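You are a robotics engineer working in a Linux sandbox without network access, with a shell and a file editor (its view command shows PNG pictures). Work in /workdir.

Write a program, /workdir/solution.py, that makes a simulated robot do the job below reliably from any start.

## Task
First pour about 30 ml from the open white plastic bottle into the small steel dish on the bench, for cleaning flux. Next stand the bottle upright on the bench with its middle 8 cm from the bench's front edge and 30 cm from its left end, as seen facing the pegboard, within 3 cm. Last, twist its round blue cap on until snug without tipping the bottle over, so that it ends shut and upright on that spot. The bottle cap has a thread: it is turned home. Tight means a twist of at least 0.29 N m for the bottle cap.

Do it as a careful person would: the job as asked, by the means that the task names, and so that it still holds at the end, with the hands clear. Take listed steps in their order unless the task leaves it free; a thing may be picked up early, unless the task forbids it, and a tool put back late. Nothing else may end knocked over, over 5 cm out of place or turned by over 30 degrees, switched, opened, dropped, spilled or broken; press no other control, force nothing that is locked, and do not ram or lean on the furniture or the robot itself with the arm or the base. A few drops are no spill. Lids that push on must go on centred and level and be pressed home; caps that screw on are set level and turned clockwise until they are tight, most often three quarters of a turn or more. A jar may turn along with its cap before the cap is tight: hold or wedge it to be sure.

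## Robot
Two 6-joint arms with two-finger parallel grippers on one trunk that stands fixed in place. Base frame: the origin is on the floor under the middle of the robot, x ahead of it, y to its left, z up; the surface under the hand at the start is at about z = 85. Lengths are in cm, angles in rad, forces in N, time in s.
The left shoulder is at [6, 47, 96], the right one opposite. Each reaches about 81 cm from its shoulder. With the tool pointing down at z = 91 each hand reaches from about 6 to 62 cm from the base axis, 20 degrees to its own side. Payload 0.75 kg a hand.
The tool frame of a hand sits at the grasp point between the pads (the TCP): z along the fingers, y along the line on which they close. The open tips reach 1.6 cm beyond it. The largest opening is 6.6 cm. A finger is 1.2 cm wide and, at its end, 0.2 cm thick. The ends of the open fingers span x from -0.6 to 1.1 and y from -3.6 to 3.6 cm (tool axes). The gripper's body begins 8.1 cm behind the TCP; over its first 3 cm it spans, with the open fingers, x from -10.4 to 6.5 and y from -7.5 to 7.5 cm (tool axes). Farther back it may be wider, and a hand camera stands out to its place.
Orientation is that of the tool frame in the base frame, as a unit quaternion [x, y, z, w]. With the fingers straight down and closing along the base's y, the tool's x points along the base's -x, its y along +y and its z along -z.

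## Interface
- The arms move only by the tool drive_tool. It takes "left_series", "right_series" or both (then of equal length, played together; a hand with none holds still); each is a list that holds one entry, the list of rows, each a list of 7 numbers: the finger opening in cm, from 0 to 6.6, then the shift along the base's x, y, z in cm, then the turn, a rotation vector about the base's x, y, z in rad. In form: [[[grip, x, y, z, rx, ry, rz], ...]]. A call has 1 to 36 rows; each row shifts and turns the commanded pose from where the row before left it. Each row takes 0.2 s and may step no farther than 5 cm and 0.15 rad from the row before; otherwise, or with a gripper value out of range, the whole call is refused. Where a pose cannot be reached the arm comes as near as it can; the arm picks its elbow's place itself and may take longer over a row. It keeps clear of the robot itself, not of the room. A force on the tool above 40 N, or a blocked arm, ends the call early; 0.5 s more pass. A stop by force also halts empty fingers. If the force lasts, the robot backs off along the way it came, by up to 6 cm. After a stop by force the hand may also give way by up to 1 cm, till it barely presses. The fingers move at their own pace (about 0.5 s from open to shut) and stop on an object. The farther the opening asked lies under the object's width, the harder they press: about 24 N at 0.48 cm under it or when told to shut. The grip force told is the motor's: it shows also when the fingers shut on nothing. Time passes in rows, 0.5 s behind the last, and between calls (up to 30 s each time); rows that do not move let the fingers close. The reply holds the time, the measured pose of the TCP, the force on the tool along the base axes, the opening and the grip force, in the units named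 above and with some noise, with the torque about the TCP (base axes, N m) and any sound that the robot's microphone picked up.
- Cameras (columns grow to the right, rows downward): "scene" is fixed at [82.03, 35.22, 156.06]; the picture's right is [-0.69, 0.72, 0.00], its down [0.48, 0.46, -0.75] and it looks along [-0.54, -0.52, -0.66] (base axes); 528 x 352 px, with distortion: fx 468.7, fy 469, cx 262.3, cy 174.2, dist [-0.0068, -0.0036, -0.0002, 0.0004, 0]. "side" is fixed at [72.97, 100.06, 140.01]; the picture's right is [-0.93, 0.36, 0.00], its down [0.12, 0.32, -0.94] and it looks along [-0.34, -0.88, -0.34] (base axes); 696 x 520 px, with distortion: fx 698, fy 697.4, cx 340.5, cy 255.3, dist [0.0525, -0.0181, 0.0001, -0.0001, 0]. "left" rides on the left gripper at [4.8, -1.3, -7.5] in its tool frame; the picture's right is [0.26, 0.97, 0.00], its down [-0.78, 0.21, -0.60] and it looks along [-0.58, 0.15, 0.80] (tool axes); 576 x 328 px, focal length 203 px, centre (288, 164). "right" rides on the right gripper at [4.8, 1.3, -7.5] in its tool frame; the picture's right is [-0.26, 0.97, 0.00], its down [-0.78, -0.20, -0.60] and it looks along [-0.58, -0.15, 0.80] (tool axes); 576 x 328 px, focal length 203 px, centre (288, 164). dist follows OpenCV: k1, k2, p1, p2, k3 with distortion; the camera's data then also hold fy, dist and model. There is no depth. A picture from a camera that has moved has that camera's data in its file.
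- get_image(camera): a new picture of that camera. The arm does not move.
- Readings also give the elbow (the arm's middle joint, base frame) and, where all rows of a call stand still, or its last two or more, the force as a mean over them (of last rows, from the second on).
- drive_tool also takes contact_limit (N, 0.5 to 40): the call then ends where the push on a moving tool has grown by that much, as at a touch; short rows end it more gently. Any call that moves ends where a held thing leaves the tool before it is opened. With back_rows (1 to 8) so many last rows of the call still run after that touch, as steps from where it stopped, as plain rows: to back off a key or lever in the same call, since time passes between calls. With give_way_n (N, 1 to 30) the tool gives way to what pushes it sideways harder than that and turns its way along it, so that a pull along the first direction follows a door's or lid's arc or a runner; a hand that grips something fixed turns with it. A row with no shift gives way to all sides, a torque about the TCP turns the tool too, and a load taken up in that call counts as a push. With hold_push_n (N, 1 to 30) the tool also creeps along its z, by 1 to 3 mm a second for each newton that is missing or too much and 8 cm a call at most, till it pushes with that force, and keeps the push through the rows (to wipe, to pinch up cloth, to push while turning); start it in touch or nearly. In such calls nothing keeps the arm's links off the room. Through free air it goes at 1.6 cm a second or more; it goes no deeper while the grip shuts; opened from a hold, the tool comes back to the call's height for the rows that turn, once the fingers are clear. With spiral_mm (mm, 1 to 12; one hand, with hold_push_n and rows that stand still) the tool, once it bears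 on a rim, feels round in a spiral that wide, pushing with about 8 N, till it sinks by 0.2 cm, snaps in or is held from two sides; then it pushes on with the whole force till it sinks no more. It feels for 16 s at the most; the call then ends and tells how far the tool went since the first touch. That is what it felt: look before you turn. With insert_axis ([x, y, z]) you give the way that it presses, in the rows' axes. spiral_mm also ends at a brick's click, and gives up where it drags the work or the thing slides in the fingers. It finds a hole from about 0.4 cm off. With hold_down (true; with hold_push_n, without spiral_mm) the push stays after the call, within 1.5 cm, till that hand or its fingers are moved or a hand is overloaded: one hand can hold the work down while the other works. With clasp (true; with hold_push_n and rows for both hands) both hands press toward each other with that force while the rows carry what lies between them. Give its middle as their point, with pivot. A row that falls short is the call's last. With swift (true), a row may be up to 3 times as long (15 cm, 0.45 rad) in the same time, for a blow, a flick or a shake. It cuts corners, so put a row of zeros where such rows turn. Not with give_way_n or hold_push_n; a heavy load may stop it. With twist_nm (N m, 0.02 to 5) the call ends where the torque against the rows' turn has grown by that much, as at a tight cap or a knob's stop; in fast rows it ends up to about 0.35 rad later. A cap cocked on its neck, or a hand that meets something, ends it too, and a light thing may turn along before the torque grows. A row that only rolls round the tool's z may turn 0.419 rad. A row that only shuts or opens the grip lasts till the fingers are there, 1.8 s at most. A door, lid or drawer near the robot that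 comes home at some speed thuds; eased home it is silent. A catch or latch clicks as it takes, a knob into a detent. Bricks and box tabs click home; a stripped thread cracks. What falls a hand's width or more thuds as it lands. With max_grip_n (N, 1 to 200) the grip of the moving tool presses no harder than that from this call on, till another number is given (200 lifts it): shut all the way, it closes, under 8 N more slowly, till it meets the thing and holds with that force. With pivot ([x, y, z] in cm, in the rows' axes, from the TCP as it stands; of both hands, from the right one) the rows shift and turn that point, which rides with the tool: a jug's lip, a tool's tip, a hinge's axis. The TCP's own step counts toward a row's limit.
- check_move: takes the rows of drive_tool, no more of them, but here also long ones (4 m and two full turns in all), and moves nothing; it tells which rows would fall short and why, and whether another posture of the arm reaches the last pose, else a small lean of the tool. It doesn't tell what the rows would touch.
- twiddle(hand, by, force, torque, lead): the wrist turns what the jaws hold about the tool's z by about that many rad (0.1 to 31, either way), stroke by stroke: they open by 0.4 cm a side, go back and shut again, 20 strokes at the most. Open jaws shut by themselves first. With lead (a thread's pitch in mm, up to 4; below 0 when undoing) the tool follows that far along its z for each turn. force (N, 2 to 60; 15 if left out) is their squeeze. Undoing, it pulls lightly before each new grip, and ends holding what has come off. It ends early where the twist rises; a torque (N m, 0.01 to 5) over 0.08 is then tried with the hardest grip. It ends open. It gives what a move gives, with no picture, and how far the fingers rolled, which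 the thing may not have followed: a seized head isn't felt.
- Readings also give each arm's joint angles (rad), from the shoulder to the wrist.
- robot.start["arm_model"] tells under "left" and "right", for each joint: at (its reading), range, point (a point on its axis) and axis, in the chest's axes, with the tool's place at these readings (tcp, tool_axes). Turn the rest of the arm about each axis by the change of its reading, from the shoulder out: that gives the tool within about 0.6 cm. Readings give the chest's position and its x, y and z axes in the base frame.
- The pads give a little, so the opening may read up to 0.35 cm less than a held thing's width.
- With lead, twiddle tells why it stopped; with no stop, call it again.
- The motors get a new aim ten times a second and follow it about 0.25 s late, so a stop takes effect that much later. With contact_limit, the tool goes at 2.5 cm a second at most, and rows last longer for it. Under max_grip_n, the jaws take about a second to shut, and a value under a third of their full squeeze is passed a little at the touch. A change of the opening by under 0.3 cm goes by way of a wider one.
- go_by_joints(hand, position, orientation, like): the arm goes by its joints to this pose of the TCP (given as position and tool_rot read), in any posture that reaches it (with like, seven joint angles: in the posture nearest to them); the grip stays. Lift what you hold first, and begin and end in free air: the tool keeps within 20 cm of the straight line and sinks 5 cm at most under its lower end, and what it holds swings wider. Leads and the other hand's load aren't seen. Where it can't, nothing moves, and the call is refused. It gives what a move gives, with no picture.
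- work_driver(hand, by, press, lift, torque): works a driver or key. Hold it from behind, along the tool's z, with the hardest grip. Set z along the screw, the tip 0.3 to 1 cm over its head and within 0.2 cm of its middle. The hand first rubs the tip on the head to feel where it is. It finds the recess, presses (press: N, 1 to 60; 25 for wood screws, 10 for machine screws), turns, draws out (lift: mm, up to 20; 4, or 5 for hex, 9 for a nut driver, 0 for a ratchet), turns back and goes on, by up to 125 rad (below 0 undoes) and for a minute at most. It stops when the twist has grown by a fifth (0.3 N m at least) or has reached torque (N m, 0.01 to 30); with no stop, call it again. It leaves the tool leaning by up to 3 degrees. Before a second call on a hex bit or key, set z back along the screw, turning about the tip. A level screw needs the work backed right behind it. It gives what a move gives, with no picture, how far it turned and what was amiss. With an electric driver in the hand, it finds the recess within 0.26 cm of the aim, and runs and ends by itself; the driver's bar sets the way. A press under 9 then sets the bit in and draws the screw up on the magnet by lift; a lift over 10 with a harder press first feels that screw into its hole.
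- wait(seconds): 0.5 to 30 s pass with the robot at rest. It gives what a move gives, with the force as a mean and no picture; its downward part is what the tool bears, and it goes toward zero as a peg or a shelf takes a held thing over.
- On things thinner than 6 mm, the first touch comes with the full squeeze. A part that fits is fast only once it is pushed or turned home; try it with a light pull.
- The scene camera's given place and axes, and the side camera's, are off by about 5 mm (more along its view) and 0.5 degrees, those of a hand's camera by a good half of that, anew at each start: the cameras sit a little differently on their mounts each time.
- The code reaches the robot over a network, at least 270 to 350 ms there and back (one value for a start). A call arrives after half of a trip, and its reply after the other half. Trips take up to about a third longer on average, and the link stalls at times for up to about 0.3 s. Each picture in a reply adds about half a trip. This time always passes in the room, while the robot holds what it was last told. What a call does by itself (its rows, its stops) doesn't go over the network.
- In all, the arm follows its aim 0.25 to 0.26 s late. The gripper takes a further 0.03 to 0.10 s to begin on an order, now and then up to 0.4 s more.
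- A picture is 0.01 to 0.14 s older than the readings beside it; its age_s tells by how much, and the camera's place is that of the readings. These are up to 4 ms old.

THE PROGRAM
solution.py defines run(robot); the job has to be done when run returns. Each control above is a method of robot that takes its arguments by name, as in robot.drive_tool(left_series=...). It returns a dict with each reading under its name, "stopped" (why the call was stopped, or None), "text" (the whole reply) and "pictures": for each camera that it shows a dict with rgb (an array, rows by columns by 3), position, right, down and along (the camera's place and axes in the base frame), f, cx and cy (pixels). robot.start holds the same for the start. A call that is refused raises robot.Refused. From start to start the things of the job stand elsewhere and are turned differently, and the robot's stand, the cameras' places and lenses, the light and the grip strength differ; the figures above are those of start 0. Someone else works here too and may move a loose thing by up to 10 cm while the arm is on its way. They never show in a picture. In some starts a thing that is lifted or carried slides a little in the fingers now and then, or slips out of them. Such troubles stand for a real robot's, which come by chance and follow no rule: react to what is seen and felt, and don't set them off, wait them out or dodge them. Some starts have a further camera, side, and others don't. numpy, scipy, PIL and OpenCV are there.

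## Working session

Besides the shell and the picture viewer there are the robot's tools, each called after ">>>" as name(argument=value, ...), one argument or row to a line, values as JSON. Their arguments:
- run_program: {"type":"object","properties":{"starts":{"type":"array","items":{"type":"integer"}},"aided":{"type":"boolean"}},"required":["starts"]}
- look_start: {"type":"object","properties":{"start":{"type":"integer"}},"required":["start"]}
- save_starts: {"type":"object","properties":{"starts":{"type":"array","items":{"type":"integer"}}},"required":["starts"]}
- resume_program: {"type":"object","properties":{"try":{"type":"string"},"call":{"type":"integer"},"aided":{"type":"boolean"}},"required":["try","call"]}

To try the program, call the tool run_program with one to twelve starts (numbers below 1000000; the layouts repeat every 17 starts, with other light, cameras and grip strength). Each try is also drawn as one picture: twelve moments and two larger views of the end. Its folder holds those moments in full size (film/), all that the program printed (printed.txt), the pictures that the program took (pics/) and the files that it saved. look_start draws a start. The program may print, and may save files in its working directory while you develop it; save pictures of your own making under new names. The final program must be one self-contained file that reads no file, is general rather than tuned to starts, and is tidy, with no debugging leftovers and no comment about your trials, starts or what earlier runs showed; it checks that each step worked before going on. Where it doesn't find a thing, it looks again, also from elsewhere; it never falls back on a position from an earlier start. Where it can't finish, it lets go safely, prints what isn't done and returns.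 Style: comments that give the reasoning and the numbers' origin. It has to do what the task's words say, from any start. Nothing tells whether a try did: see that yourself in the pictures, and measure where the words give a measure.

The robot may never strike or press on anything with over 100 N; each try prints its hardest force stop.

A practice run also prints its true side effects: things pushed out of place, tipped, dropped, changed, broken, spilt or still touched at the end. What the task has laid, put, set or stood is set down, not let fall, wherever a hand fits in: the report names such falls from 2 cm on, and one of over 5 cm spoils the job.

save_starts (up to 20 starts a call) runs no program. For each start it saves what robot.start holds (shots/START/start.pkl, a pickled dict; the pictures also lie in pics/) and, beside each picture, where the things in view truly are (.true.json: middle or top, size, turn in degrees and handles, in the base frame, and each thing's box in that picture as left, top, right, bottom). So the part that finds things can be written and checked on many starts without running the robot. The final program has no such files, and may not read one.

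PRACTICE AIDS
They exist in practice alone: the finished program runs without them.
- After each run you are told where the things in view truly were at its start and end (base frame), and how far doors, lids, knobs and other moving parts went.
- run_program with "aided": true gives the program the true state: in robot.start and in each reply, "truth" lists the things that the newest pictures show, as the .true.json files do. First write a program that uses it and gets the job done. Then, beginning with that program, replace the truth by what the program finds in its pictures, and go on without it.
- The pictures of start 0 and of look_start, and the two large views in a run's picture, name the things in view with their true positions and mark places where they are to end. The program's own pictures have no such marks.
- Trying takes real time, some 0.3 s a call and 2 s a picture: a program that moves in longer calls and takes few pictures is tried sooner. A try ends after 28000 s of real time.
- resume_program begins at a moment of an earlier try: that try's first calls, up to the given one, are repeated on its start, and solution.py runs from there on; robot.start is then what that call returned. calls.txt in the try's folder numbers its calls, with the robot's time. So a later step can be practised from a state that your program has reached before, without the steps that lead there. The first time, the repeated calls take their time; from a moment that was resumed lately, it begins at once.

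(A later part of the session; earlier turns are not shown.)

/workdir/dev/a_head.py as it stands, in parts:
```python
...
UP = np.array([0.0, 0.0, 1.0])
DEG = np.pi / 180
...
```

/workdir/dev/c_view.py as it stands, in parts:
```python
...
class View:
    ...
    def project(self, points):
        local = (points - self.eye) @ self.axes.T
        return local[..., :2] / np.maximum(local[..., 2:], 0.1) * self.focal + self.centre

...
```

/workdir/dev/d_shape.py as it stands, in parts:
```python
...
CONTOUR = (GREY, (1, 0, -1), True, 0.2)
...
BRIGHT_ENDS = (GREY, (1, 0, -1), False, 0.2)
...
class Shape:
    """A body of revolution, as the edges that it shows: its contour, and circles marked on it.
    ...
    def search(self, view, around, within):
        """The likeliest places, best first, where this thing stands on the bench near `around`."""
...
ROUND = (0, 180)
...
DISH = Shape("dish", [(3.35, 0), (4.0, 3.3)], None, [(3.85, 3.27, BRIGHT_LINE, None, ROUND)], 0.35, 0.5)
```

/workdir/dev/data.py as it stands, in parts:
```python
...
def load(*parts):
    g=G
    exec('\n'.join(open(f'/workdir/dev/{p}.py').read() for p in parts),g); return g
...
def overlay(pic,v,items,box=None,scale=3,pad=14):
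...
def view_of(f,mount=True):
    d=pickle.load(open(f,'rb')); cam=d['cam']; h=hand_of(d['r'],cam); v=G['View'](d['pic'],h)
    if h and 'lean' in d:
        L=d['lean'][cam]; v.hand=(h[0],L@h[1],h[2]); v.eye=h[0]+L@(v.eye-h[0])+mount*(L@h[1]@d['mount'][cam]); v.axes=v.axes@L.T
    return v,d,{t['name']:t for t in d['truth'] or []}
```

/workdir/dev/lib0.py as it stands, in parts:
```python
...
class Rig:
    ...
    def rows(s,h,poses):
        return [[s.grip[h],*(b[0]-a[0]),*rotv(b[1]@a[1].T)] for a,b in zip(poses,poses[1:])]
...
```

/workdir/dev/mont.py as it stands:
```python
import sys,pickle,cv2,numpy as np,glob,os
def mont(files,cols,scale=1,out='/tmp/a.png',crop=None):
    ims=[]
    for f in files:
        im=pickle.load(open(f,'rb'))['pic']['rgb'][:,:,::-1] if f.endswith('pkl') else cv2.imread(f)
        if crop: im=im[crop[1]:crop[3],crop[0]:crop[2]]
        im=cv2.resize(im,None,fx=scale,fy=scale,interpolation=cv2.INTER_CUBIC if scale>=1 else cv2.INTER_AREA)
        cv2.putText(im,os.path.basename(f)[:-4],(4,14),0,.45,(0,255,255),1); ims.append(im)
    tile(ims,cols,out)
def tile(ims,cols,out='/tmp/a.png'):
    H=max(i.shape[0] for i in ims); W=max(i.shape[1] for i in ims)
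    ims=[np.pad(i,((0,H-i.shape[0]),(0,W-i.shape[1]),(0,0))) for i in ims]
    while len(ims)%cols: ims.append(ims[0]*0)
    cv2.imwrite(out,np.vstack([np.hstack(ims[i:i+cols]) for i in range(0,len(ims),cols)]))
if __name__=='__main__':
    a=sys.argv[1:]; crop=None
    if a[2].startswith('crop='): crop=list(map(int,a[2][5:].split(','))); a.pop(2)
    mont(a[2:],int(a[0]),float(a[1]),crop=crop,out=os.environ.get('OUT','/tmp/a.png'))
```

>>> run_program(
  starts=[1,2,3,4,6,14],
  aided=true,
)

```text
start 1: the program ran to its end; ended at 68 s after 27 calls; force stops 0; side effects: alcohol is still touched; picture: runs/020_start1/film.png
truly, at the start (base frame, cm): alcohol bottle middle [41.1, 3.0, 91.4], turned -84.0 degrees; steel dish middle [42.1, 20.4, 86.6], turned 90.0 degrees; bench left end top [46.0, 5.0, 85.0], turned -90.0 degrees; bottle cap middle [35.0, -15.0, 85.8], turned -90.0 degrees; flux brush middle [54.2, 14.0, 86.0], turned -86.0 degrees; spare memory chip middle [55.2, -11.5, 85.8], turned -95.0 degrees; windowed chip middle [55.3, -17.2, 85.9], turned -92.0 degrees; chip tray middle [57.2, -15.0, 85.4], turned -90.0 degrees; spare memory chip middle [59.2, -11.5, 85.8], turned -86.0 degrees; windowed chip middle [59.1, -17.2, 85.9], turned -87.0 degrees; tester socket lever middle [58.5, -26.0, 90.1], turned to 0.0 degrees (shut 0.0, open 85.0); cartridge middle [65.9, 4.8, 86.0], turned -93.0 degrees; cartridge middle [65.9, -2.7, 86.0], turned -85.0 degrees
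truly, at the end (base frame, cm): alcohol bottle middle [39.1, 22.9, 98.2], turned -104.0 degrees; steel dish middle [42.1, 20.4, 86.6], turned 90.0 degrees; bench left end top [46.0, 5.0, 85.0], turned -90.0 degrees; flux brush middle [54.2, 14.0, 86.0], turned -86.0 degrees; bottle cap middle [35.0, -15.0, 85.8], turned -90.0 degrees; spare memory chip middle [55.2, -11.5, 85.8], turned -95.0 degrees; cartridge middle [65.9, 4.8, 86.0], turned -93.0 degrees; spare memory chip middle [59.2, -11.5, 85.8], turned -86.0 degrees; cartridge middle [65.9, -2.7, 86.0], turned -85.0 degrees; chip tray middle [57.2, -15.0, 85.4], turned -90.0 degrees; windowed chip middle [55.3, -17.2, 85.9], turned -92.0 degrees; windowed chip middle [59.1, -17.2, 85.9], turned -87.0 degrees; tester socket lever middle [58.5, -26.0, 90.1], turned to 0.0 degrees (shut 0.0, open 85.0); block battery middle [65.2, -21.4, 85.8], turned -6.0 degrees
truly, parts that move: tester socket lever turns from 0 (shut) to 85 (open) degrees: 0 at the start, 0 to 0 on the way, 0 at the end; test key slides from 0 (shut) to 2 (open) mm: -0 at the start, -0 to -0 on the way, -0 at the end; eraser timer dial turns from 0 (shut) to 270 (open) degrees: 0 at the start, 0 to 0 on the way, 0 at the end
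     if rot[2, 2] > -0.95 else rot)
              ^^^^^^^^^^^^^^^^^^^^^^^^^^^^^^
  File "solution.py", line 613, in swing
    q0, q1 = self.here, self.reach(place, rot)
                        ~~~~~~~~~~^^^^^^^^^^^^
  File "solution.py", line 594, in reach
    raise Trouble(f"the {self.side} arm cannot reach {np.round(place, 1)}")
<run_path>.Trouble: the right arm cannot reach [ 36.6   5.2 105. ]

start 2: the program ran to its end; ended at 57 s after 23 calls; force stops 0; side effects: alcohol is still touched; picture: runs/020_start2/film.png
truly, at the start (base frame, cm): alcohol bottle middle [28.4, 8.2, 91.4], turned 166.0 degrees; steel dish middle [40.8, 14.9, 86.6], turned 1.0 degrees; bench left end top [41.0, 5.0, 85.0], turned -90.0 degrees; bottle cap middle [30.0, -15.0, 85.8], turned -90.0 degrees; flux brush middle [49.2, 12.5, 86.0], turned -86.0 degrees; spare memory chip middle [50.2, -11.5, 85.8], turned -95.0 degrees; windowed chip middle [50.3, -17.2, 85.9], turned -92.0 degrees; chip tray middle [52.2, -15.0, 85.4], turned -90.0 degrees; spare memory chip middle [54.2, -11.5, 85.8], turned -86.0 degrees; tester socket lever middle [53.5, -26.0, 90.1], turned to 0.0 degrees (shut 0.0, open 85.0); windowed chip middle [54.1, -17.2, 85.9], turned -87.0 degrees; test key middle [54.2, -32.0, 87.8], slid to -0.0 (shut 0.0, open 0.2); cartridge middle [60.9, 4.8, 86.0], turned -93.0 degrees; memory chip tester middle [56.8, -29.0, 87.2], turned -90.0 degrees; cartridge middle [60.9, -2.7, 86.0], turned -85.0 degrees; block battery middle [60.2, -21.4, 85.8], turned -6.0 degrees
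truly, at the end (base frame, cm): alcohol bottle middle [29.1, 8.1, 91.7], turned 174.0 degrees; steel dish middle [40.8, 14.9, 86.6], turned 1.0 degrees; bench left end top [41.0, 5.0, 85.0], turned -90.0 degrees; flux brush middle [49.2, 12.5, 86.0], turned -86.0 degrees; bottle cap middle [30.0, -15.0, 85.8], turned -90.0 degrees; spare memory chip middle [50.2, -11.5, 85.8], turned -95.0 degrees; spare memory chip middle [54.2, -11.5, 85.8], turned -86.0 degrees; cartridge middle [60.9, 4.8, 86.0], turned -93.0 degrees; chip tray middle [52.2, -15.0, 85.4], turned -90.0 degrees; windowed chip middle [50.3, -17.2, 85.9], turned -92.0 degrees; cartridge middle [60.9, -2.7, 86.0], turned -85.0 degrees; tester socket lever middle [53.5, -26.0, 90.1], turned to 0.0 degrees (shut 0.0, open 85.0); windowed chip middle [54.1, -17.2, 85.9], turned -87.0 degrees; test key middle [54.2, -32.0, 87.8], slid to -0.0 (shut 0.0, open 0.2); memory chip tester middle [56.8, -29.0, 87.2], turned -90.0 degrees; block battery middle [62.0, -28.0, 88.8], turned -90.0 degrees
truly, parts that move: tester socket lever turns from 0 (shut) to 85 (open) degrees: 0 at the start, 0 to 0 on the way, 0 at the end; test key slides from 0 (shut) to 2 (open) mm: -0 at the start, -0 to -0 on the way, -0 at the end
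 ~~~~~~~~~^^^^^^^^^^^^^^^^^^^^^^^^^^^^^^^^
  File "solution.py", line 609, in line
    self.follow([self.here] + path)
    ~~~~~~~~~~~^^^^^^^^^^^^^^^^^^^^
  File "solution.py", line 583, in follow
    self.drive(rows)
    ~~~~~~~~~~^^^^^^
  File "solution.py", line 561, in drive
    raise Trouble(f"the {self.shape.name} left the {self.side} hand")
<run_path>.Trouble: the bottle left the left hand

start 3: the program ran to its end; ended at 390 s after 229 calls; force stops 0; side effects: alcohol is still touched; alcohol/cap is still touched; picture: runs/020_start3/film.png
truly, at the start (base frame, cm): alcohol bottle middle [37.6, 8.4, 91.4], turned 119.0 degrees; steel dish middle [28.8, 20.5, 86.6], turned 87.0 degrees; bench left end top [41.0, 5.0, 85.0], turned -90.0 degrees; bottle cap middle [30.0, -15.0, 85.8], turned -90.0 degrees; flux brush middle [49.2, 11.1, 86.0], turned -86.0 degrees; spare memory chip middle [50.2, -11.5, 85.8], turned -95.0 degrees; windowed chip middle [50.3, -17.2, 85.9], turned -92.0 degrees; chip tray middle [52.2, -15.0, 85.4], turned -90.0 degrees; spare memory chip middle [54.2, -11.5, 85.8], turned -86.0 degrees; windowed chip middle [54.1, -17.2, 85.9], turned -87.0 degrees; tester socket lever middle [53.5, -26.1, 90.1], turned to 0.0 degrees (shut 0.0, open 85.0); cartridge middle [60.9, -2.7, 86.0], turned -85.0 degrees; cartridge middle [60.9, 4.8, 86.0], turned -93.0 degrees; block battery middle [60.1, -21.4, 85.8], turned -6.0 degrees; test key middle [54.2, -32.0, 87.8], slid to -0.0 (shut 0.0, open 0.2); memory chip tester middle [56.7, -29.0, 87.2], turned -90.0 degrees
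truly, at the end (base frame, cm): alcohol bottle middle [30.0, -5.4, 91.5], turned 117.0 degrees; steel dish middle [28.8, 20.5, 86.6], turned 87.0 degrees; bench left end top [41.0, 5.0, 85.0], turned -90.0 degrees; bottle cap middle [30.2, -5.6, 101.4], turned -85.0 degrees; spare memory chip middle [50.2, -11.5, 85.8], turned -95.0 degrees; windowed chip middle [50.3, -17.2, 85.9], turned -92.0 degrees; flux brush middle [49.2, 11.1, 86.0], turned -86.0 degrees; chip tray middle [52.2, -15.0, 85.4], turned -90.0 degrees; spare memory chip middle [54.2, -11.5, 85.8], turned -86.0 degrees; windowed chip middle [54.1, -17.2, 85.9], turned -87.0 degrees; tester socket lever middle [53.5, -26.1, 90.1], turned to 0.0 degrees (shut 0.0, open 85.0); cartridge middle [60.9, -2.7, 86.0], turned -85.0 degrees; cartridge middle [60.9, 4.8, 86.0], turned -93.0 degrees; block battery middle [60.1, -21.4, 85.8], turned -6.0 degrees; memory chip tester middle [56.7, -29.0, 87.2], turned -90.0 degrees; test key middle [54.2, -32.0, 87.8], slid to -0.0 (shut 0.0, open 0.2)
truly, parts that move: tester socket lever turns from 0 (shut) to 85 (open) degrees: 0 at the start, 0 to 0 on the way, 0 at the end; test key slides from 0 (shut) to 2 (open) mm: -0 at the start, -0 to -0 on the way, -0 at the end; eraser drawer slides from 0 (shut) to 85 (open) mm: 0 at the start, 0 to 0 on the way, 0 at the end
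Traceback (most recent call last):
  File "solution.py", line 1317, in run
    _run(robot)
    ~~~~^^^^^^^
  File "solution.py", line 1233, in run
    job.close()
    ~~~~~~~~~^^
  File "solution.py", line 1218, in close
    self.seat_cap()
    ~~~~~~~~~~~~~^^
  File "solution.py", line 1286, in seat_cap
    raise Trouble('experiment over')
<run_path>.Trouble: experiment over

start 4: the program ran to its end; ended at 68 s after 27 calls; force stops 0; side effects: alcohol is still touched; picture: runs/020_start4/film.png
truly, at the start (base frame, cm): alcohol bottle middle [42.1, -8.4, 91.4], turned -153.0 degrees; steel dish middle [42.6, 13.4, 86.6], turned 84.0 degrees; bench left end top [41.0, 5.0, 85.0], turned -90.0 degrees; bottle cap middle [30.0, -15.0, 85.8], turned -90.0 degrees; tester socket lever middle [53.5, -26.0, 90.1], turned to 0.0 degrees (shut 0.0, open 85.0); windowed chip middle [50.3, -17.2, 85.9], turned -92.0 degrees; test key middle [54.2, -32.0, 87.8], slid to -0.0 (shut 0.0, open 0.2); spare memory chip middle [50.2, -11.5, 85.8], turned -95.0 degrees; chip tray middle [52.2, -15.0, 85.4], turned -90.0 degrees; windowed chip middle [54.1, -17.2, 85.9], turned -87.0 degrees; memory chip tester middle [56.8, -29.0, 87.2], turned -90.0 degrees; spare memory chip middle [54.2, -11.5, 85.8], turned -86.0 degrees; block battery middle [62.0, -28.0, 88.8], turned -90.0 degrees; block battery middle [60.2, -21.4, 85.8], turned -6.0 degrees; flux brush middle [54.2, 5.0, 86.0], turned -86.0 degrees; eraser timer dial middle [67.4, -21.2, 88.4], turned to 0.0 degrees (shut 0.0, open 270.0)
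truly, at the end (base frame, cm): alcohol bottle middle [44.8, -9.6, 91.4], turned -130.0 degrees; steel dish middle [42.6, 13.4, 86.6], turned 84.0 degrees; bench left end top [41.0, 5.0, 85.0], turned -90.0 degrees; spare memory chip middle [50.2, -11.5, 85.8], turned -95.0 degrees; windowed chip middle [50.3, -17.2, 85.9], turned -92.0 degrees; spare memory chip middle [54.2, -11.5, 85.8], turned -86.0 degrees; chip tray middle [52.2, -15.0, 85.4], turned -90.0 degrees; bottle cap middle [30.0, -15.0, 85.8], turned -90.0 degrees; windowed chip middle [54.1, -17.2, 85.9], turned -87.0 degrees; flux brush middle [54.2, 5.0, 86.0], turned -86.0 degrees; tester socket lever middle [53.5, -26.0, 90.1], turned to 0.0 degrees (shut 0.0, open 85.0); cartridge middle [60.9, -2.7, 86.0], turned -85.0 degrees; block battery middle [60.2, -21.4, 85.8], turned -6.0 degrees; cartridge middle [60.9, 4.8, 86.0], turned -93.0 degrees; memory chip tester middle [56.8, -29.0, 87.2], turned -90.0 degrees; eraser start key middle [68.2, -16.6, 90.9], slid to -0.0 (shut 0.0, open 0.2)
truly, parts that move: tester socket lever turns from 0 (shut) to 85 (open) degrees: 0 at the start, 0 to 0 on the way, 0 at the end; test key slides from 0 (shut) to 2 (open) mm: -0 at the start, -0 to -0 on the way, -0 at the end; eraser timer dial turns from 0 (shut) to 270 (open) degrees: 0 at the start, 0 to 0 on the way, 0 at the end; eraser start key slides from 0 (shut) to 2 (open) mm: -0 at the start, -0 to -0 on the way, -0 at the end
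 ~~~~~~~~~^^^^^^^^^^^^^^^^^^^^^^^^^^^^^^^^
  File "solution.py", line 609, in line
    self.follow([self.here] + path)
    ~~~~~~~~~~~^^^^^^^^^^^^^^^^^^^^
  File "solution.py", line 583, in follow
    self.drive(rows)
    ~~~~~~~~~~^^^^^^
  File "solution.py", line 561, in drive
    raise Trouble(f"the {self.shape.name} left the {self.side} hand")
<run_path>.Trouble: the bottle left the left hand

start 6: the program ran to its end; ended at 62 s after 25 calls; force stops 0; side effects: alcohol is still touched; picture: runs/020_start6/film.png
truly, at the start (base frame, cm): alcohol bottle middle [43.1, -7.4, 91.4], turned 122.0 degrees; steel dish middle [27.5, 5.8, 86.6], turned -124.0 degrees; bench left end top [41.0, 5.0, 85.0], turned -90.0 degrees; bottle cap middle [30.0, -15.0, 85.8], turned -90.0 degrees; tester socket lever middle [53.5, -26.0, 90.1], turned to 0.0 degrees (shut 0.0, open 85.0); windowed chip middle [50.3, -17.2, 85.9], turned -92.0 degrees; spare memory chip middle [50.2, -11.5, 85.8], turned -95.0 degrees; flux brush middle [53.0, 5.0, 86.0], turned -86.0 degrees; chip tray middle [52.2, -15.0, 85.4], turned -90.0 degrees; windowed chip middle [54.1, -17.2, 85.9], turned -87.0 degrees; spare memory chip middle [54.2, -11.5, 85.8], turned -86.0 degrees; test key middle [54.2, -32.0, 87.8], slid to -0.0 (shut 0.0, open 0.2); memory chip tester middle [56.8, -29.0, 87.2], turned -90.0 degrees; block battery middle [60.2, -21.4, 85.8], turned -6.0 degrees; cartridge middle [60.9, 4.8, 86.0], turned -93.0 degrees; block battery middle [62.0, -28.0, 88.8], turned -90.0 degrees
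truly, at the end (base frame, cm): alcohol bottle middle [43.8, -7.8, 91.5], turned 120.0 degrees; steel dish middle [27.5, 5.8, 86.6], turned -124.0 degrees; bench left end top [41.0, 5.0, 85.0], turned -90.0 degrees; spare memory chip middle [50.2, -11.5, 85.8], turned -95.0 degrees; spare memory chip middle [54.2, -11.5, 85.8], turned -86.0 degrees; windowed chip middle [50.3, -17.2, 85.9], turned -92.0 degrees; chip tray middle [52.2, -15.0, 85.4], turned -90.0 degrees; windowed chip middle [54.1, -17.2, 85.9], turned -87.0 degrees; bottle cap middle [30.0, -15.0, 85.8], turned -90.0 degrees; flux brush middle [53.0, 5.0, 86.0], turned -86.0 degrees; cartridge middle [60.9, -2.7, 86.0], turned -85.0 degrees; tester socket lever middle [53.5, -26.0, 90.1], turned to 0.0 degrees (shut 0.0, open 85.0); cartridge middle [60.9, 4.8, 86.0], turned -93.0 degrees; block battery middle [60.2, -21.4, 85.8], turned -6.0 degrees; eraser start key middle [68.2, -16.6, 90.9], slid to -0.0 (shut 0.0, open 0.2); memory chip tester middle [56.8, -29.0, 87.2], turned -90.0 degrees
truly, parts that move: tester socket lever turns from 0 (shut) to 85 (open) degrees: 0 at the start, 0 to 0 on the way, 0 at the end; test key slides from 0 (shut) to 2 (open) mm: -0 at the start, -0 to -0 on the way, -0 at the end; eraser start key slides from 0 (shut) to 2 (open) mm: -0 at the start, -0 to -0 on the way, -0 at the end
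 ~~~~~~~~~^^^^^^^^^^^^^^^^^^^^^^^^^^^^^^^^
  File "solution.py", line 609, in line
    self.follow([self.here] + path)
    ~~~~~~~~~~~^^^^^^^^^^^^^^^^^^^^
  File "solution.py", line 583, in follow
    self.drive(rows)
    ~~~~~~~~~~^^^^^^
  File "solution.py", line 561, in drive
    raise Trouble(f"the {self.shape.name} left the {self.side} hand")
<run_path>.Trouble: the bottle left the left hand

start 14: the program ran to its end; ended at 79 s after 33 calls; force stops 0; side effects: alcohol is still touched; picture: runs/020_start14/film.png
truly, at the start (base frame, cm): alcohol bottle middle [40.4, 8.2, 91.4], turned -100.0 degrees; steel dish middle [37.6, 23.3, 86.6], turned -161.0 degrees; bench left end top [41.0, 10.0, 85.0], turned -90.0 degrees; bottle cap middle [30.0, -10.0, 85.8], turned -90.0 degrees; flux brush middle [49.2, 19.0, 86.0], turned -86.0 degrees; spare memory chip middle [50.2, -6.5, 85.8], turned -95.0 degrees; windowed chip middle [50.3, -12.2, 85.9], turned -92.0 degrees; chip tray middle [52.2, -10.0, 85.4], turned -90.0 degrees; tester socket lever middle [53.5, -21.1, 90.1], turned to 0.0 degrees (shut 0.0, open 85.0); spare memory chip middle [54.2, -6.5, 85.8], turned -86.0 degrees; windowed chip middle [54.1, -12.2, 85.9], turned -87.0 degrees; cartridge middle [60.9, 9.8, 86.0], turned -93.0 degrees; test key middle [54.2, -27.0, 87.8], slid to -0.0 (shut 0.0, open 0.2); memory chip tester middle [56.7, -24.0, 87.2], turned -90.0 degrees; block battery middle [60.1, -16.4, 85.8], turned -6.0 degrees; cartridge middle [60.9, 2.3, 86.0], turned -85.0 degrees
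truly, at the end (base frame, cm): alcohol bottle middle [33.6, 26.0, 98.3], turned -115.0 degrees; steel dish middle [37.6, 23.3, 86.6], turned -161.0 degrees; bench left end top [41.0, 10.0, 85.0], turned -90.0 degrees; flux brush middle [49.2, 19.0, 86.0], turned -86.0 degrees; bottle cap middle [30.0, -10.0, 85.8], turned -90.0 degrees; spare memory chip middle [50.2, -6.5, 85.8], turned -95.0 degrees; cartridge middle [60.9, 9.8, 86.0], turned -93.0 degrees; spare memory chip middle [54.2, -6.5, 85.8], turned -86.0 degrees; cartridge middle [60.9, 2.3, 86.0], turned -85.0 degrees; chip tray middle [52.2, -10.0, 85.4], turned -90.0 degrees; windowed chip middle [50.3, -12.2, 85.9], turned -92.0 degrees; windowed chip middle [54.1, -12.2, 85.9], turned -87.0 degrees; tester socket lever middle [53.5, -21.1, 90.1], turned to 0.0 degrees (shut 0.0, open 85.0); block battery middle [60.1, -16.4, 85.8], turned -6.0 degrees; memory chip tester middle [56.7, -24.0, 87.2], turned -90.0 degrees
truly, parts that move: tester socket lever turns from 0 (shut) to 85 (open) degrees: 0 at the start, 0 to 0 on the way, 0 at the end; test key slides from 0 (shut) to 2 (open) mm: -0 at the start, -0 to -0 on the way, -0 at the end; eraser start key slides from 0 (shut) to 2 (open) mm: -0 at the start, -0 to -0 on the way, -0 at the end; eraser drawer slides from 0 (shut) to 85 (open) mm: 0 at the start, 0 to 0 on the way, 0 at the end; eraser timer dial turns from 0 (shut) to 270 (open) degrees: 0 at the start, 0 to 0 on the way, 0 at the end
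     if rot[2, 2] > -0.95 else rot)
              ^^^^^^^^^^^^^^^^^^^^^^^^^^^^^^
  File "solution.py", line 613, in swing
    q0, q1 = self.here, self.reach(place, rot)
                        ~~~~~~~~~~^^^^^^^^^^^^
  File "solution.py", line 594, in reach
    raise Trouble(f"the {self.side} arm cannot reach {np.round(place, 1)}")
<run_path>.Trouble: the right arm cannot reach [ 32.    8.8 105. ]
```

```bash
cd /workdir; ls runs | tail -8; for s in 2 4 6; do echo == $s; grep -v "^  File\|^    \|Traceback\|candidates" runs/020_start$s/notes.txt | cut -c1-240; done
```

```text
018_start0
019_start0
020_start1
020_start14
020_start2
020_start3
020_start4
020_start6
== 2
32 c9 p4  locate bottle [27.14, 8.01, 85.0] [27.93, 9.4, 84.4] [0.02, -0.02, 1.0] 0.57 <b [28.4, 8.2, 91.4] t0 y166>
36 c11 p5  near -20.0 [20.47, 12.18, 93.84] [28.84, 9.88, 84.61] [0.8, -2.2] 0.65 <b [28.4, 8.2, 91.4] t0 y166>
40 c13 p5    settle left [0.04, 0.04, 0.04] [0.1, -0.52, -0.15]
40 c14 p6  near -20.0 [24.7, 11.03, 91.98] [29.05, 9.36, 84.79] [0.11, -0.03] 0.64 <b [28.4, 8.2, 91.4] t0 y166>
44 c16 p7  near -20.0 [29.03, 9.38, 91.28] [29.26, 9.17, 84.82] [-0.37, 0.3] 0.58 <b [28.4, 8.2, 91.4] t0 y166>
47 c18 p8   hold left [5.6, -0.12, 3.26] [-0.88, 0.0, -0.47] 0.55 <b [28.4, 8.2, 91.4] t0 y166>
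47 c20 p10  spot [27.17, 7.99, 85.02] 0.51 [28.72, -5.7, 85.0] arm [29.26, 9.17, 84.82] <b [28.4, 8.1, 91.4] t0 y166>
53 c22 p11   hold left [7.17, -0.02, 4.14] [-0.89, -0.0, -0.46] 0.55 <b [28.7, 8.0, 91.4] t0 y174>
<run_path>.Trouble: the bottle left the left hand

== 4
33 c9 p4  locate bottle [41.76, -7.41, 85.0] [42.23, -7.87, 84.32] [-0.01, 0.01, 1.0] 0.61 <b [42.1, -8.4, 91.4] t0 y-153>
38 c11 p5  near -20.0 [34.64, -4.97, 94.53] [43.04, -7.56, 84.35] [-1.15, 0.02] 0.68 <b [42.1, -8.4, 91.4] t0 y-153>
43 c13 p5    settle left [-0.2, 0.04, -0.29] [0.51, 0.2, -0.35]
45 c14 p5    settle left [-0.01, 0.06, 0.01] [-0.17, 0.06, 0.07]
45 c15 p6  near -20.0 [38.61, -6.08, 91.38] [42.5, -7.59, 84.23] [2.36, -0.17] 0.68 <b [42.1, -8.4, 91.4] t0 y-153>
49 c17 p7  near -20.0 [42.72, -7.3, 90.44] [42.9, -7.77, 84.39] [0.04, 0.05] 0.62 <b [42.1, -8.4, 91.4] t0 y-153>
52 c18 p7    settle left [-0.06, 0.07, -0.2] [0.11, 0.11, 0.11]
54 c19 p7    settle left [-0.0, 0.1, -0.05] [-0.01, -0.12, -0.2]
56 c20 p7    settle left [0.08, -0.03, 0.07] [0.04, -0.03, -0.05]
58 c22 p8   hold left [5.71, -0.11, 2.98] [-0.89, 0.01, -0.46] 0.55 <b [42.1, -8.4, 91.4] t0 y-153>
58 c24 p10  spot [41.76, -7.43, 85.06] 0.55 [29.65, -4.13, 85.0] arm [42.9, -7.77, 84.39] <b [42.1, -8.4, 91.4] t0 y-153>
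65 c26 p11   hold left [5.67, 0.01, 2.94] [-0.89, 0.01, -0.46] 0.54 <b [42.2, -8.2, 92.0] t1 y-153>
<run_path>.Trouble: the bottle left the left hand

== 6
32 c9 p4  locate bottle [42.4, -7.46, 85.0] [43.5, -8.29, 85.96] [-0.12, -0.03, 0.99] 0.6 <b [43.1, -7.4, 91.4] t0 y122>
36 c11 p5  near -20.0 [35.98, -5.43, 95.92] [42.03, -8.94, 85.42] [-5.19, -2.34] 0.65 <b [43.1, -7.4, 91.4] t0 y122>
42 c13 p5    settle left [-0.01, 0.2, -0.17] [0.43, -0.06, 0.09]
44 c14 p5    settle left [0.03, -0.11, 0.17] [0.02, -0.24, 0.29]
44 c15 p6  near -20.0 [36.8, -7.72, 92.1] [40.95, -9.38, 84.94] [1.93, -0.28] 0.68 <b [43.1, -7.4, 91.4] t0 y122>
47 c17 p7  near -20.0 [41.15, -9.45, 91.45] [41.43, -8.97, 85.05] [0.34, -0.34] 0.63 <b [43.1, -7.4, 91.4] t0 y122>
51 c18 p7    settle left [0.04, -0.03, -0.09] [0.09, -0.28, -0.38]
52 c20 p8   hold left [5.77, -0.01, 3.1] [-0.88, -0.01, -0.47] 0.56 <b [43.2, -7.4, 91.4] t0 y122>
52 c22 p10  spot [42.49, -7.52, 84.94] 0.41 [28.87, -4.46, 85.0] arm [41.43, -8.97, 85.05] <b [43.2, -7.4, 91.4] t0 y122>
59 c24 p11   hold left [5.73, 0.02, 3.12] [-0.88, -0.01, -0.47] 0.56 <b [43.3, -7.3, 92.2] t1 y122>
<run_path>.Trouble: the bottle left the left hand
```

```bash
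cd /workdir && for s in 1 14; do echo == $s; grep -v "^  File\|^    \|Traceback\|candidates\|settle" runs/020_start$s/notes.txt | cut -c1-240; done
```

```text
== 1
33 c9 p4  locate bottle [42.28, 2.5, 85.0] [41.21, 1.92, 85.17] [-0.06, 0.01, 1.0] 0.48 <b [41.1, 3.0, 91.4] t0 y-84>
37 c11 p5  near -20.0 [33.7, 4.64, 95.16] [40.18, 2.78, 84.62] [2.06, -0.33] 0.62 <b [41.1, 3.0, 91.4] t0 y-84>
41 c14 p6  near -20.0 [36.26, 4.16, 92.06] [40.58, 2.8, 84.78] [0.18, 0.06] 0.63 <b [41.1, 3.0, 91.4] t0 y-84>
45 c16 p7  near -20.0 [40.59, 2.82, 91.12] [40.82, 2.82, 84.78] [-0.41, 0.12] 0.56 <b [41.1, 3.0, 91.4] t0 y-84>
48 c18 p8   hold left [5.43, 0.12, 3.29] [-0.87, -0.02, -0.49] 0.51 <b [41.0, 2.8, 91.4] t1 y-84>
48 c20 p10  spot [42.2, 2.32, 84.9] 0.44 [36.8, -6.02, 85.0] arm [40.82, 2.82, 84.78] <b [41.0, 2.8, 91.4] t1 y-84>
53 c22 p11   hold left [5.65, 0.01, 3.04] [-0.88, -0.01, -0.47] 0.52 <b [41.1, 3.0, 92.9] t0 y-84>
56 c23 p11  pour plan -36.21 -36.21 0.27 60.69 56.0 26 4.36
68 c27 p12  locate dish [43.4, 19.62, 85.0] <d [42.1, 20.4, 86.6] t0 y90>
<run_path>.Trouble: the right arm cannot reach [ 36.6   5.2 105. ]

== 14
32 c9 p4  locate bottle [40.85, 8.12, 85.0] [39.61, 9.12, 85.46] [0.04, -0.0, 1.0] 0.67 <b [40.4, 8.2, 91.4] t0 y-100>
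36 c11 p5  near -20.0 [31.89, 11.95, 95.58] [40.22, 8.91, 85.58] [0.6, 1.44] 0.7 <b [40.4, 8.2, 91.4] t0 y-100>
43 c15 p6  near -20.0 [35.98, 10.67, 92.94] [40.95, 8.92, 85.64] [-1.92, -0.17] 0.69 <b [40.4, 8.2, 91.4] t0 y-100>
46 c17 p7  near -20.0 [40.65, 8.87, 91.6] [40.42, 8.65, 85.52] [1.54, 0.22] 0.54 <b [40.4, 8.2, 91.4] t0 y-100>
59 c24 p8   hold left [5.71, -0.01, 3.07] [-0.89, 0.01, -0.45] 0.52 <b [40.4, 8.2, 91.4] t0 y-99>
59 c26 p10  spot None None None arm [40.42, 8.65, 85.52] <b [40.4, 8.2, 91.4] t0 y-99>
59 c26 p10  spot [40.74, 7.8, 85.27] 0.66 [29.87, -4.15, 85.0] arm [40.42, 8.65, 85.52] <b [40.4, 8.2, 91.4] t0 y-99>
65 c28 p11   hold left [5.63, -0.06, 3.13] [-0.89, 0.0, -0.46] 0.52 <b [40.4, 8.0, 93.0] t0 y-99>
67 c29 p11  pour plan -36.73 -36.73 0.3 65.82 50.0 26 3.98
79 c33 p12  locate dish [37.62, 23.42, 85.0] <d [37.6, 23.3, 86.6] t0 y-161>
<run_path>.Trouble: the right arm cannot reach [ 32.    8.8 105. ]
```

```bash
cd /workdir && cat > dev/lg.py <<'E'
import sys,pickle,numpy as np
run,side,a,b=sys.argv[1],sys.argv[2],int(sys.argv[3]),int(sys.argv[4])
st,log=pickle.load(open(f'/workdir/runs/{run}/log.pkl','rb'))
for i,(n,kw,r) in list(enumerate(log))[a:b or None]:
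    s=kw.get(side+'_series'); rows=np.array(s[0]) if s else None
    print(i,r['time_s'],n,'' if rows is None else (len(rows),rows[-1,0],rows[:,1:4].sum(0).round(2).tolist()),{k:v for k,v in kw.items() if 'series' not in k},'->',r[side+'_position'],'op',r[side+'_opening'],r[side+'_finger_force'],'F',r[side+'_wrist_force'],r['stopped'] or '',r.get('sound',''))
E
for s in 2 4 6; do echo == $s; python3 dev/lg.py 020_start$s left -4 0; tail -4 runs/020_start$s/calls.txt | cut -c1-200; done; echo; python3 dev/lg.py 020_start3 left 7 16; rm -f /tmp/a.png; python3 dev/mont.py 2 1.1 runs/020_start2/p008* runs/020_start2/p011* runs/020_start4/p008* runs/020_start4/p011* runs/020_start1/p012* runs/020_start14/p012*
```

```text
== 2
7 44.2 drive_tool (8, np.float64(6.6), [4.41, -2.08, -0.42]) {} -> [29.03, 9.38, 91.28] op 6.61 0.1 F [-5.3, 10.9, 4.0]  
8 46.7 drive_tool (2, np.float64(0.0), [0.0, 0.0, 0.0]) {} -> [29.08, 9.33, 91.3] op 5.02 26.1 F [-2.6, 10.3, 1.7]  
9 52.7 drive_tool (3, np.float64(0.0), [0.07, -0.03, 3.26]) {} -> [29.19, 9.34, 93.07] op 4.93 25.9 F [-1.1, -1.4, -1.5]  
10 56.6 drive_tool (6, np.float64(0.0), [0.03, 0.25, 5.59]) {} -> [29.19, 9.46, 98.42] op 2.08 26.4 F [1.5, 0.3, -4.6]  
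20 48.1 s get_image
21 52.7 s drive_tool
22 53.0 s get_image
23 56.6 s drive_tool
== 4
11 55.9 drive_tool (6, np.float64(6.6), [-0.01, 0.11, -0.05]) {} -> [42.82, -7.74, 90.82] op 6.6 0.1 F [1.0, -6.5, 5.5]  
12 57.9 drive_tool (2, np.float64(0.0), [0.0, 0.0, 0.0]) {} -> [42.84, -7.71, 90.78] op 4.97 28.1 F [-1.6, 0.8, 6.5]  
13 64.8 drive_tool (3, np.float64(0.0), [0.24, -0.19, 4.67]) {} -> [42.83, -7.6, 91.31] op 4.97 27.6 F [-0.2, 1.6, -10.7]  
14 67.8 drive_tool (5, np.float64(0.0), [-0.06, 0.11, 4.95]) {} -> [42.94, -7.87, 96.94] op 0.0 16.4 F [-1.4, 1.4, -8.6]  
24 60.5 s get_image
25 64.8 s drive_tool
26 65.1 s get_image
27 67.8 s drive_tool
== 6
9 50.8 drive_tool (6, np.float64(6.6), [0.21, 0.71, -0.31]) {} -> [41.39, -8.94, 91.64] op 6.6 0.1 F [0.9, -4.5, 4.1]  
10 52.2 drive_tool (2, np.float64(0.0), [0.0, 0.0, 0.0]) {} -> [41.43, -8.97, 91.59] op 4.95 33.2 F [1.3, -4.0, 5.2]  
11 59.2 drive_tool (3, np.float64(0.0), [0.2, -0.14, 4.67]) {} -> [41.55, -8.84, 92.41] op 4.95 33.7 F [-0.1, 0.4, -9.3]  
12 62.2 drive_tool (5, np.float64(0.0), [-0.05, 0.11, 4.65]) {} -> [41.71, -9.11, 98.49] op 2.06 32.7 F [-0.8, 0.3, -5.9]  
22 54.5 s get_image
23 59.2 s drive_tool
24 59.6 s get_image
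25 62.2 s drive_tool

7 43.6 drive_tool (7, np.float64(6.6), [4.29, -1.97, -0.4]) {} -> [37.5, 8.05, 91.01] op 6.6 0.0 F [-6.5, 11.3, 3.9]  
8 46.6 drive_tool (6, np.float64(6.6), [-0.05, 0.86, 0.1]) {} -> [37.67, 8.36, 91.51] op 6.6 0.0 F [0.4, -2.8, 5.4]  
9 48.7 drive_tool (6, np.float64(6.6), [-0.19, 0.04, -0.14]) {} -> [37.44, 8.46, 91.35] op 6.6 0.1 F [0.7, -2.2, 5.9]  
10 50.1 drive_tool (2, np.float64(0.0), [0.0, 0.0, 0.0]) {} -> [37.47, 8.56, 91.32] op 4.96 22.9 F [-1.4, 2.2, 3.7]  
11 56.2 drive_tool (3, np.float64(0.0), [0.1, -0.61, 3.74]) {} -> [37.43, 8.47, 92.84] op 4.96 23.2 F [0.3, -0.5, -10.3]  
12 58.4 drive_tool (4, np.float64(0.0), [-0.04, 0.07, 3.95]) {} -> [37.48, 8.43, 96.79] op 4.96 22.6 F [-0.8, 0.8, -11.2]  
13 64.3 drive_tool (24, np.float64(0.0), [-11.91, 15.77, 0.22]) {} -> [25.69, 23.92, 98.78] op 4.96 23.3 F [6.2, -11.4, 2.0]  
14 69.4 drive_tool  {} -> [25.67, 24.0, 98.71] op 4.96 23.3 F [5.2, -8.1, -0.7]  
15 70.4 drive_tool  {} -> [25.66, 24.01, 98.7] op 4.96 23.4 F [5.1, -7.9, -0.7]  
```

View /tmp/a.png

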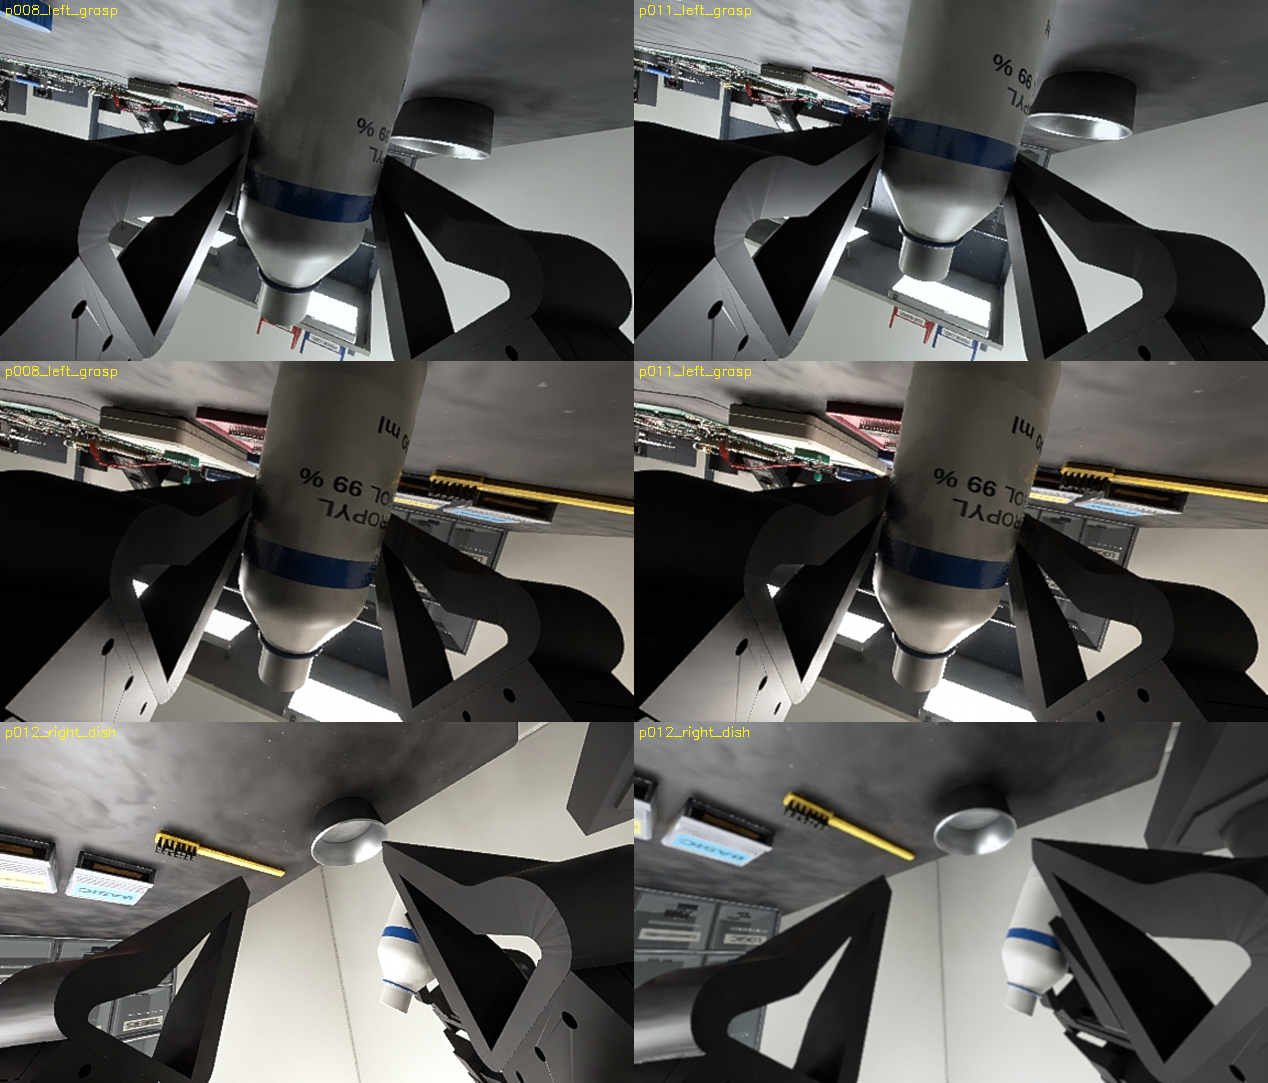

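```bash
cd /workdir && rm -f /tmp/a.png; cat > dev/e9.py <<'E'
import sys; sys.path.insert(0,'/workdir/dev')
from data import *
from mont import tile
g=load('a_head','c_view','d_shape','d2_bench'); globals().update({k:v for k,v in g.items() if k[0]!='_'})
import time
fs=['runs/020_start1/p012_right_dish.pkl','runs/020_start14/p012_right_dish.pkl','runs/020_start3/p012_right_dish.pkl','runs/019_start0/p012_right_dish.pkl']
P=[(3.35, 0), (4.0, 3.3)]
shapes=[DISH,Shape('d',P,None,[(4.0,3.27,CONTOUR,None,ROUND)],.35,.5),Shape('d',P,CONTOUR,[(4.0,3.27,BRIGHT_ENDS,None,ROUND)],.35,.5)]
ims=[]
for sh in shapes:
  for f in fs:
    v,d,T=view_of(f); c=np.array(T['steel dish']['centre'])
    F=sh.search(v,c,13); print(f[5:16],[(x.foot.round(1).tolist(),round(x.match,2)) for x in F[:3]],c,(F[0].axis[:2]/DEG).round(1))
    p=v.project(F[0].foot+UP*1.6); box=np.array([p[0]-48,p[1]-40,p[0]+48,p[1]+40]).astype(int)
    ims.append(overlay(d['pic'],v,[(sh,F[0])],box,3.8)[::-1,::-1].copy())
tile(ims,4)
E
python3 dev/e9.py; grep "tilt\|lip\|touch\|mouth\|locate\|calib\|stood\|down" runs/020_start3/notes.txt | cut -c1-330
```

```text
020_start1/ [([42.8, 20.8, 84.0], 0.46), ([42.7, 20.8, 84.1], 0.33), ([55.8, 18.8, 83.1], 0.29)] [42.1 20.4 86.6] [ 0.7 -1. ]
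020_start14 [([36.6, 23.4, 86.0], 0.38), ([39.4, 26.9, 82.9], 0.3), ([50.7, 23.2, 83.5], 0.16)] [37.6 23.3 86.6] [ 4.3 -3.1]
020_start3/ [([29.3, 18.6, 83.7], 0.49)] [28.8 20.5 86.6] [3.1 0.2]
019_start0/ [([37.6, 10.9, 85.2], 0.68), ([37.7, 11.0, 85.2], 0.68)] [37.6 10.8 86.6] [-0.5 -0.3]
020_start1/ [([42.3, 20.7, 84.1], 0.69), ([42.4, 20.8, 84.0], 0.68), ([43.6, 22.8, 79.1], 0.63)] [42.1 20.4 86.6] [1.2 2.1]
020_start14 [([36.4, 23.2, 86.1], 0.66), ([37.4, 26.6, 80.3], 0.5), ([36.7, 24.2, 81.9], 0.49)] [37.6 23.3 86.6] [ 5.7 -3.2]
020_start3/ [([29.1, 18.8, 83.5], 0.72), ([29.0, 18.6, 83.6], 0.65), ([29.1, 18.4, 83.8], 0.62)] [28.8 20.5 86.6] [5.4 0.3]
019_start0/ [([37.6, 10.9, 85.3], 0.75), ([38.5, 11.6, 84.7], 0.75), ([43.0, 15.8, 81.7], 0.57)] [37.6 10.8 86.6] [-0.4 -0.5]
020_start1/ [([42.2, 19.9, 84.6], 0.56), ([49.9, 18.1, 80.8], 0.29), ([43.3, 31.5, 78.3], 0.26)] [42.1 20.4 86.6] [1.8 2. ]
020_start14 [([36.5, 23.4, 86.0], 0.53), ([39.7, 34.6, 80.5], 0.4), ([39.8, 36.6, 79.4], 0.38)] [37.6 23.3 86.6] [ 5.2 -3.5]
020_start3/ [([28.7, 17.9, 84.2], 0.53), ([30.0, 19.1, 83.1], 0.45), ([29.6, 19.8, 82.7], 0.42)] [28.8 20.5 86.6] [3.8 3.7]
019_start0/ [([37.6, 10.9, 85.2], 0.67), ([37.6, 10.9, 85.2], 0.67), ([37.0, 10.0, 85.9], 0.58)] [37.6 10.8 86.6] [-0.5 -0.4]
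31 c9 p4  locate bottle [37.74, 7.9, 85.0] [37.77, 8.65, 85.08] [-0.03, -0.03, 1.0] 0.51 <b [37.6, 8.4, 91.4] t0 y119>
70 c29 p12  locate dish [29.13, 20.03, 85.0] [28.88, 18.03, 84.12] [0.03, 0.04, 1.0] 0.58 <d [28.8, 20.5, 86.6] t0 y87>
77 c33 p14  lip [28.87, 18.01, 84.15] [1.49, 2.53] 0.53 [28.03, 18.9, 97.29] [28.82, 16.72, 96.61] 0.37 66.87 67.42 <b [24.2, 23.0, 94.8] t67 y67> <d [28.8, 20.5, 86.6] t0 y87>
81 c37 p16  lip [28.87, 18.01, 84.14] [1.49, 2.52] 0.55 [27.32, 21.07, 96.9] [27.99, 18.77, 96.21] 0.34 63.75 64.51 <b [23.6, 25.1, 94.1] t64 y70> <d [28.8, 20.5, 86.6] t0 y87>
90 c43 p19  tilt 72.0 72.91 0.18 0.0 <b [23.3, 25.6, 91.9] t72 y63>
96 c47 p20  tilt 73.5 73.6 0.18 0.99 <b [23.5, 25.5, 92.1] t73 y62>
102 c51 p21  tilt 75.0 74.9 0.18 0.99 <b [23.5, 25.5, 91.8] t74 y61>
108 c55 p22  tilt 76.5 76.56 0.18 0.99 <b [23.4, 25.5, 91.9] t76 y59>
115 c59 p23  tilt 78.0 77.94 0.18 0.99 <b [23.5, 25.5, 91.7] t77 y57>
121 c63 p24  tilt 79.5 79.51 0.18 0.0 <b [23.3, 25.5, 91.5] t78 y56>
127 c67 p25  tilt 81.0 81.01 0.18 2.97 <b [23.5, 25.5, 91.3] t80 y54>
133 c71 p26  tilt 82.5 82.5 0.18 11.03 <b [23.5, 25.5, 91.6] t82 y52>
139 c75 p27  tilt 84.0 84.13 0.18 20.36 <b [23.4, 25.5, 91.7] t83 y51>
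146 c79 p28  tilt 84.92 84.87 0.18 28.88 <b [23.5, 25.5, 91.9] t84 y50>
176 c93 p30  down 3 [29.99, -5.22, 84.85] [-0.3, 0.43] <b [29.8, -5.5, 91.5] t2 y117>
191 c100 p33  stood [30.01, -5.21, 84.76] [30.11, -5.02, 84.69] <b [30.0, -5.5, 91.4] t0 y117>
198 c102 p34  locate cap [29.78, -15.53, 85.0] [27.79, -15.91, 85.84] [0.05, 0.01, 1.0] 0.94 <c [30.0, -15.0, 85.8] t0 y-90>
207 c107 p36   calibrate [29.95, -15.77, 87.12] [-1.64, -6.95] [-0.56, -0.12] [0.17, -0.04, -0.16, -0.02, 0.14, 0.23, -0.25, -0.14, -0.49]
244 c125 p41  locate bottle [30.01, -5.21, 84.76] [29.7, -5.49, 84.74] [0.01, 0.02, 1.0] 0.52 <b [30.1, -5.3, 91.4] t0 y117>
272 c139 p46  mouth [30.42, -6.84, 97.94] [-0.23, -1.3] 0.51 cap [30.42, -4.84, 104.43] <c [30.3, -3.6, 104.5] t3 y-86> <b [30.0, -5.5, 91.4] t0 y117>
277 c142 p47  mouth [29.99, -6.48, 98.32] [-0.74, -0.56] 0.49 cap [30.4, -6.81, 100.61] <c [30.5, -5.8, 100.8] t1 y-85> <b [30.0, -5.5, 91.4] t0 y117>
288 c151 p50  touch rim [0.0, 0.0, 0.0] [0.14, 0.02, 0.0] -0.12 [-0.21, -0.51, -0.54] [5.3, 4.9, 2.4] [0.1, -0.05] <c [30.2, -5.5, 98.6] t1 y-85> <b [30.0, -5.4, 91.4] t0 y117>
298 c160 p53  touch rim [0.05, 0.19, 0.0] [0.17, 0.14, 0.0] -0.14 [-0.24, -0.52, -0.57] [5.6, 5.6, 7.9] [0.07, -0.06] <c [30.2, -5.4, 98.6] t2 y-85> <b [30.0, -5.4, 91.4] t0 y117>
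310 c169 p55  touch rim [-0.01, -0.09, 0.0] [0.02, -0.14, 0.0] -0.08 [-0.27, -0.52, -0.73, -0.76] [6.2, 5.3, 7.2, 7.5] [0.02, -0.13] <c [30.1, -5.7, 98.6] t2 y-85> <b [30.0, -5.4, 91.4] t0 y117>
326 c181 p57  touch rim [-0.01, -0.04, 0.0] [0.02, -0.05, 0.0] -0.04 [-0.17, -0.46, -0.57, -0.65] [6.2, 5.6, 6.3, 3.8] [0.01, -0.01] <c [30.1, -5.6, 98.6] t2 y-84> <b [30.0, -5.4, 91.4] t0 y117>
338 c190 p59  touch rim [0.02, 0.15, 0.0] [0.04, 0.19, 0.0] -0.14 [-0.15, -0.46, -0.47] [5.9, 5.8, 7.8] [0.01, 0.02] <c [30.1, -5.4, 98.7] t1 y-84> <b [30.0, -5.4, 91.4] t0 y117>
351 c199 p61  touch rim [-0.05, -0.04, 0.0] [0.05, -0.1, 0.0] -0.15 [-0.25, -0.57, -0.59] [5.7, 5.6, 1.6] [0.02, -0.04] <c [30.1, -5.7, 98.7] t2 y-85> <b [30.0, -5.4, 91.5] t0 y117>
361 c207 p63  touch rim [-0.04, -0.08, 0.0] [-0.02, -0.14, 0.0] -0.19 [-0.17, -0.5, -0.53] [5.6, 5.4, 8.8] [-0.02, -0.13] <c [30.0, -5.7, 98.6] t1 y-84> <b [30.0, -5.4, 91.4] t0 y117>
372 c216 p65  touch rim [-0.03, -0.04, 0.0] [0.08, -0.1, 0.0] -0.09 [-0.27, -0.52, -0.68, -0.72] [6.2, 4.4, 7.7, 9.2] [0.1, -0.1] <c [30.1, -5.7, 98.6] t2 y-84> <b [30.0, -5.4, 91.4] t0 y117>
382 c224 p67  touch rim [-0.16, 0.03, 0.0] [-0.14, 0.01, 0.0] -0.07 [-0.29, -0.5, -0.55] [4.7, 6.5, 7.7] [0.06, -0.09] <c [29.9, -5.6, 98.6] t2 y-84> <b [30.0, -5.4, 91.4] t0 y117>
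390 c229 p68  mouth [30.12, -6.42, 98.64] [-0.69, -0.05] 0.55 cap [30.12, -6.55, 101.17] <c [30.2, -5.6, 101.4] t1 y-85> <b [30.0, -5.4, 91.5] t0 y117>
```

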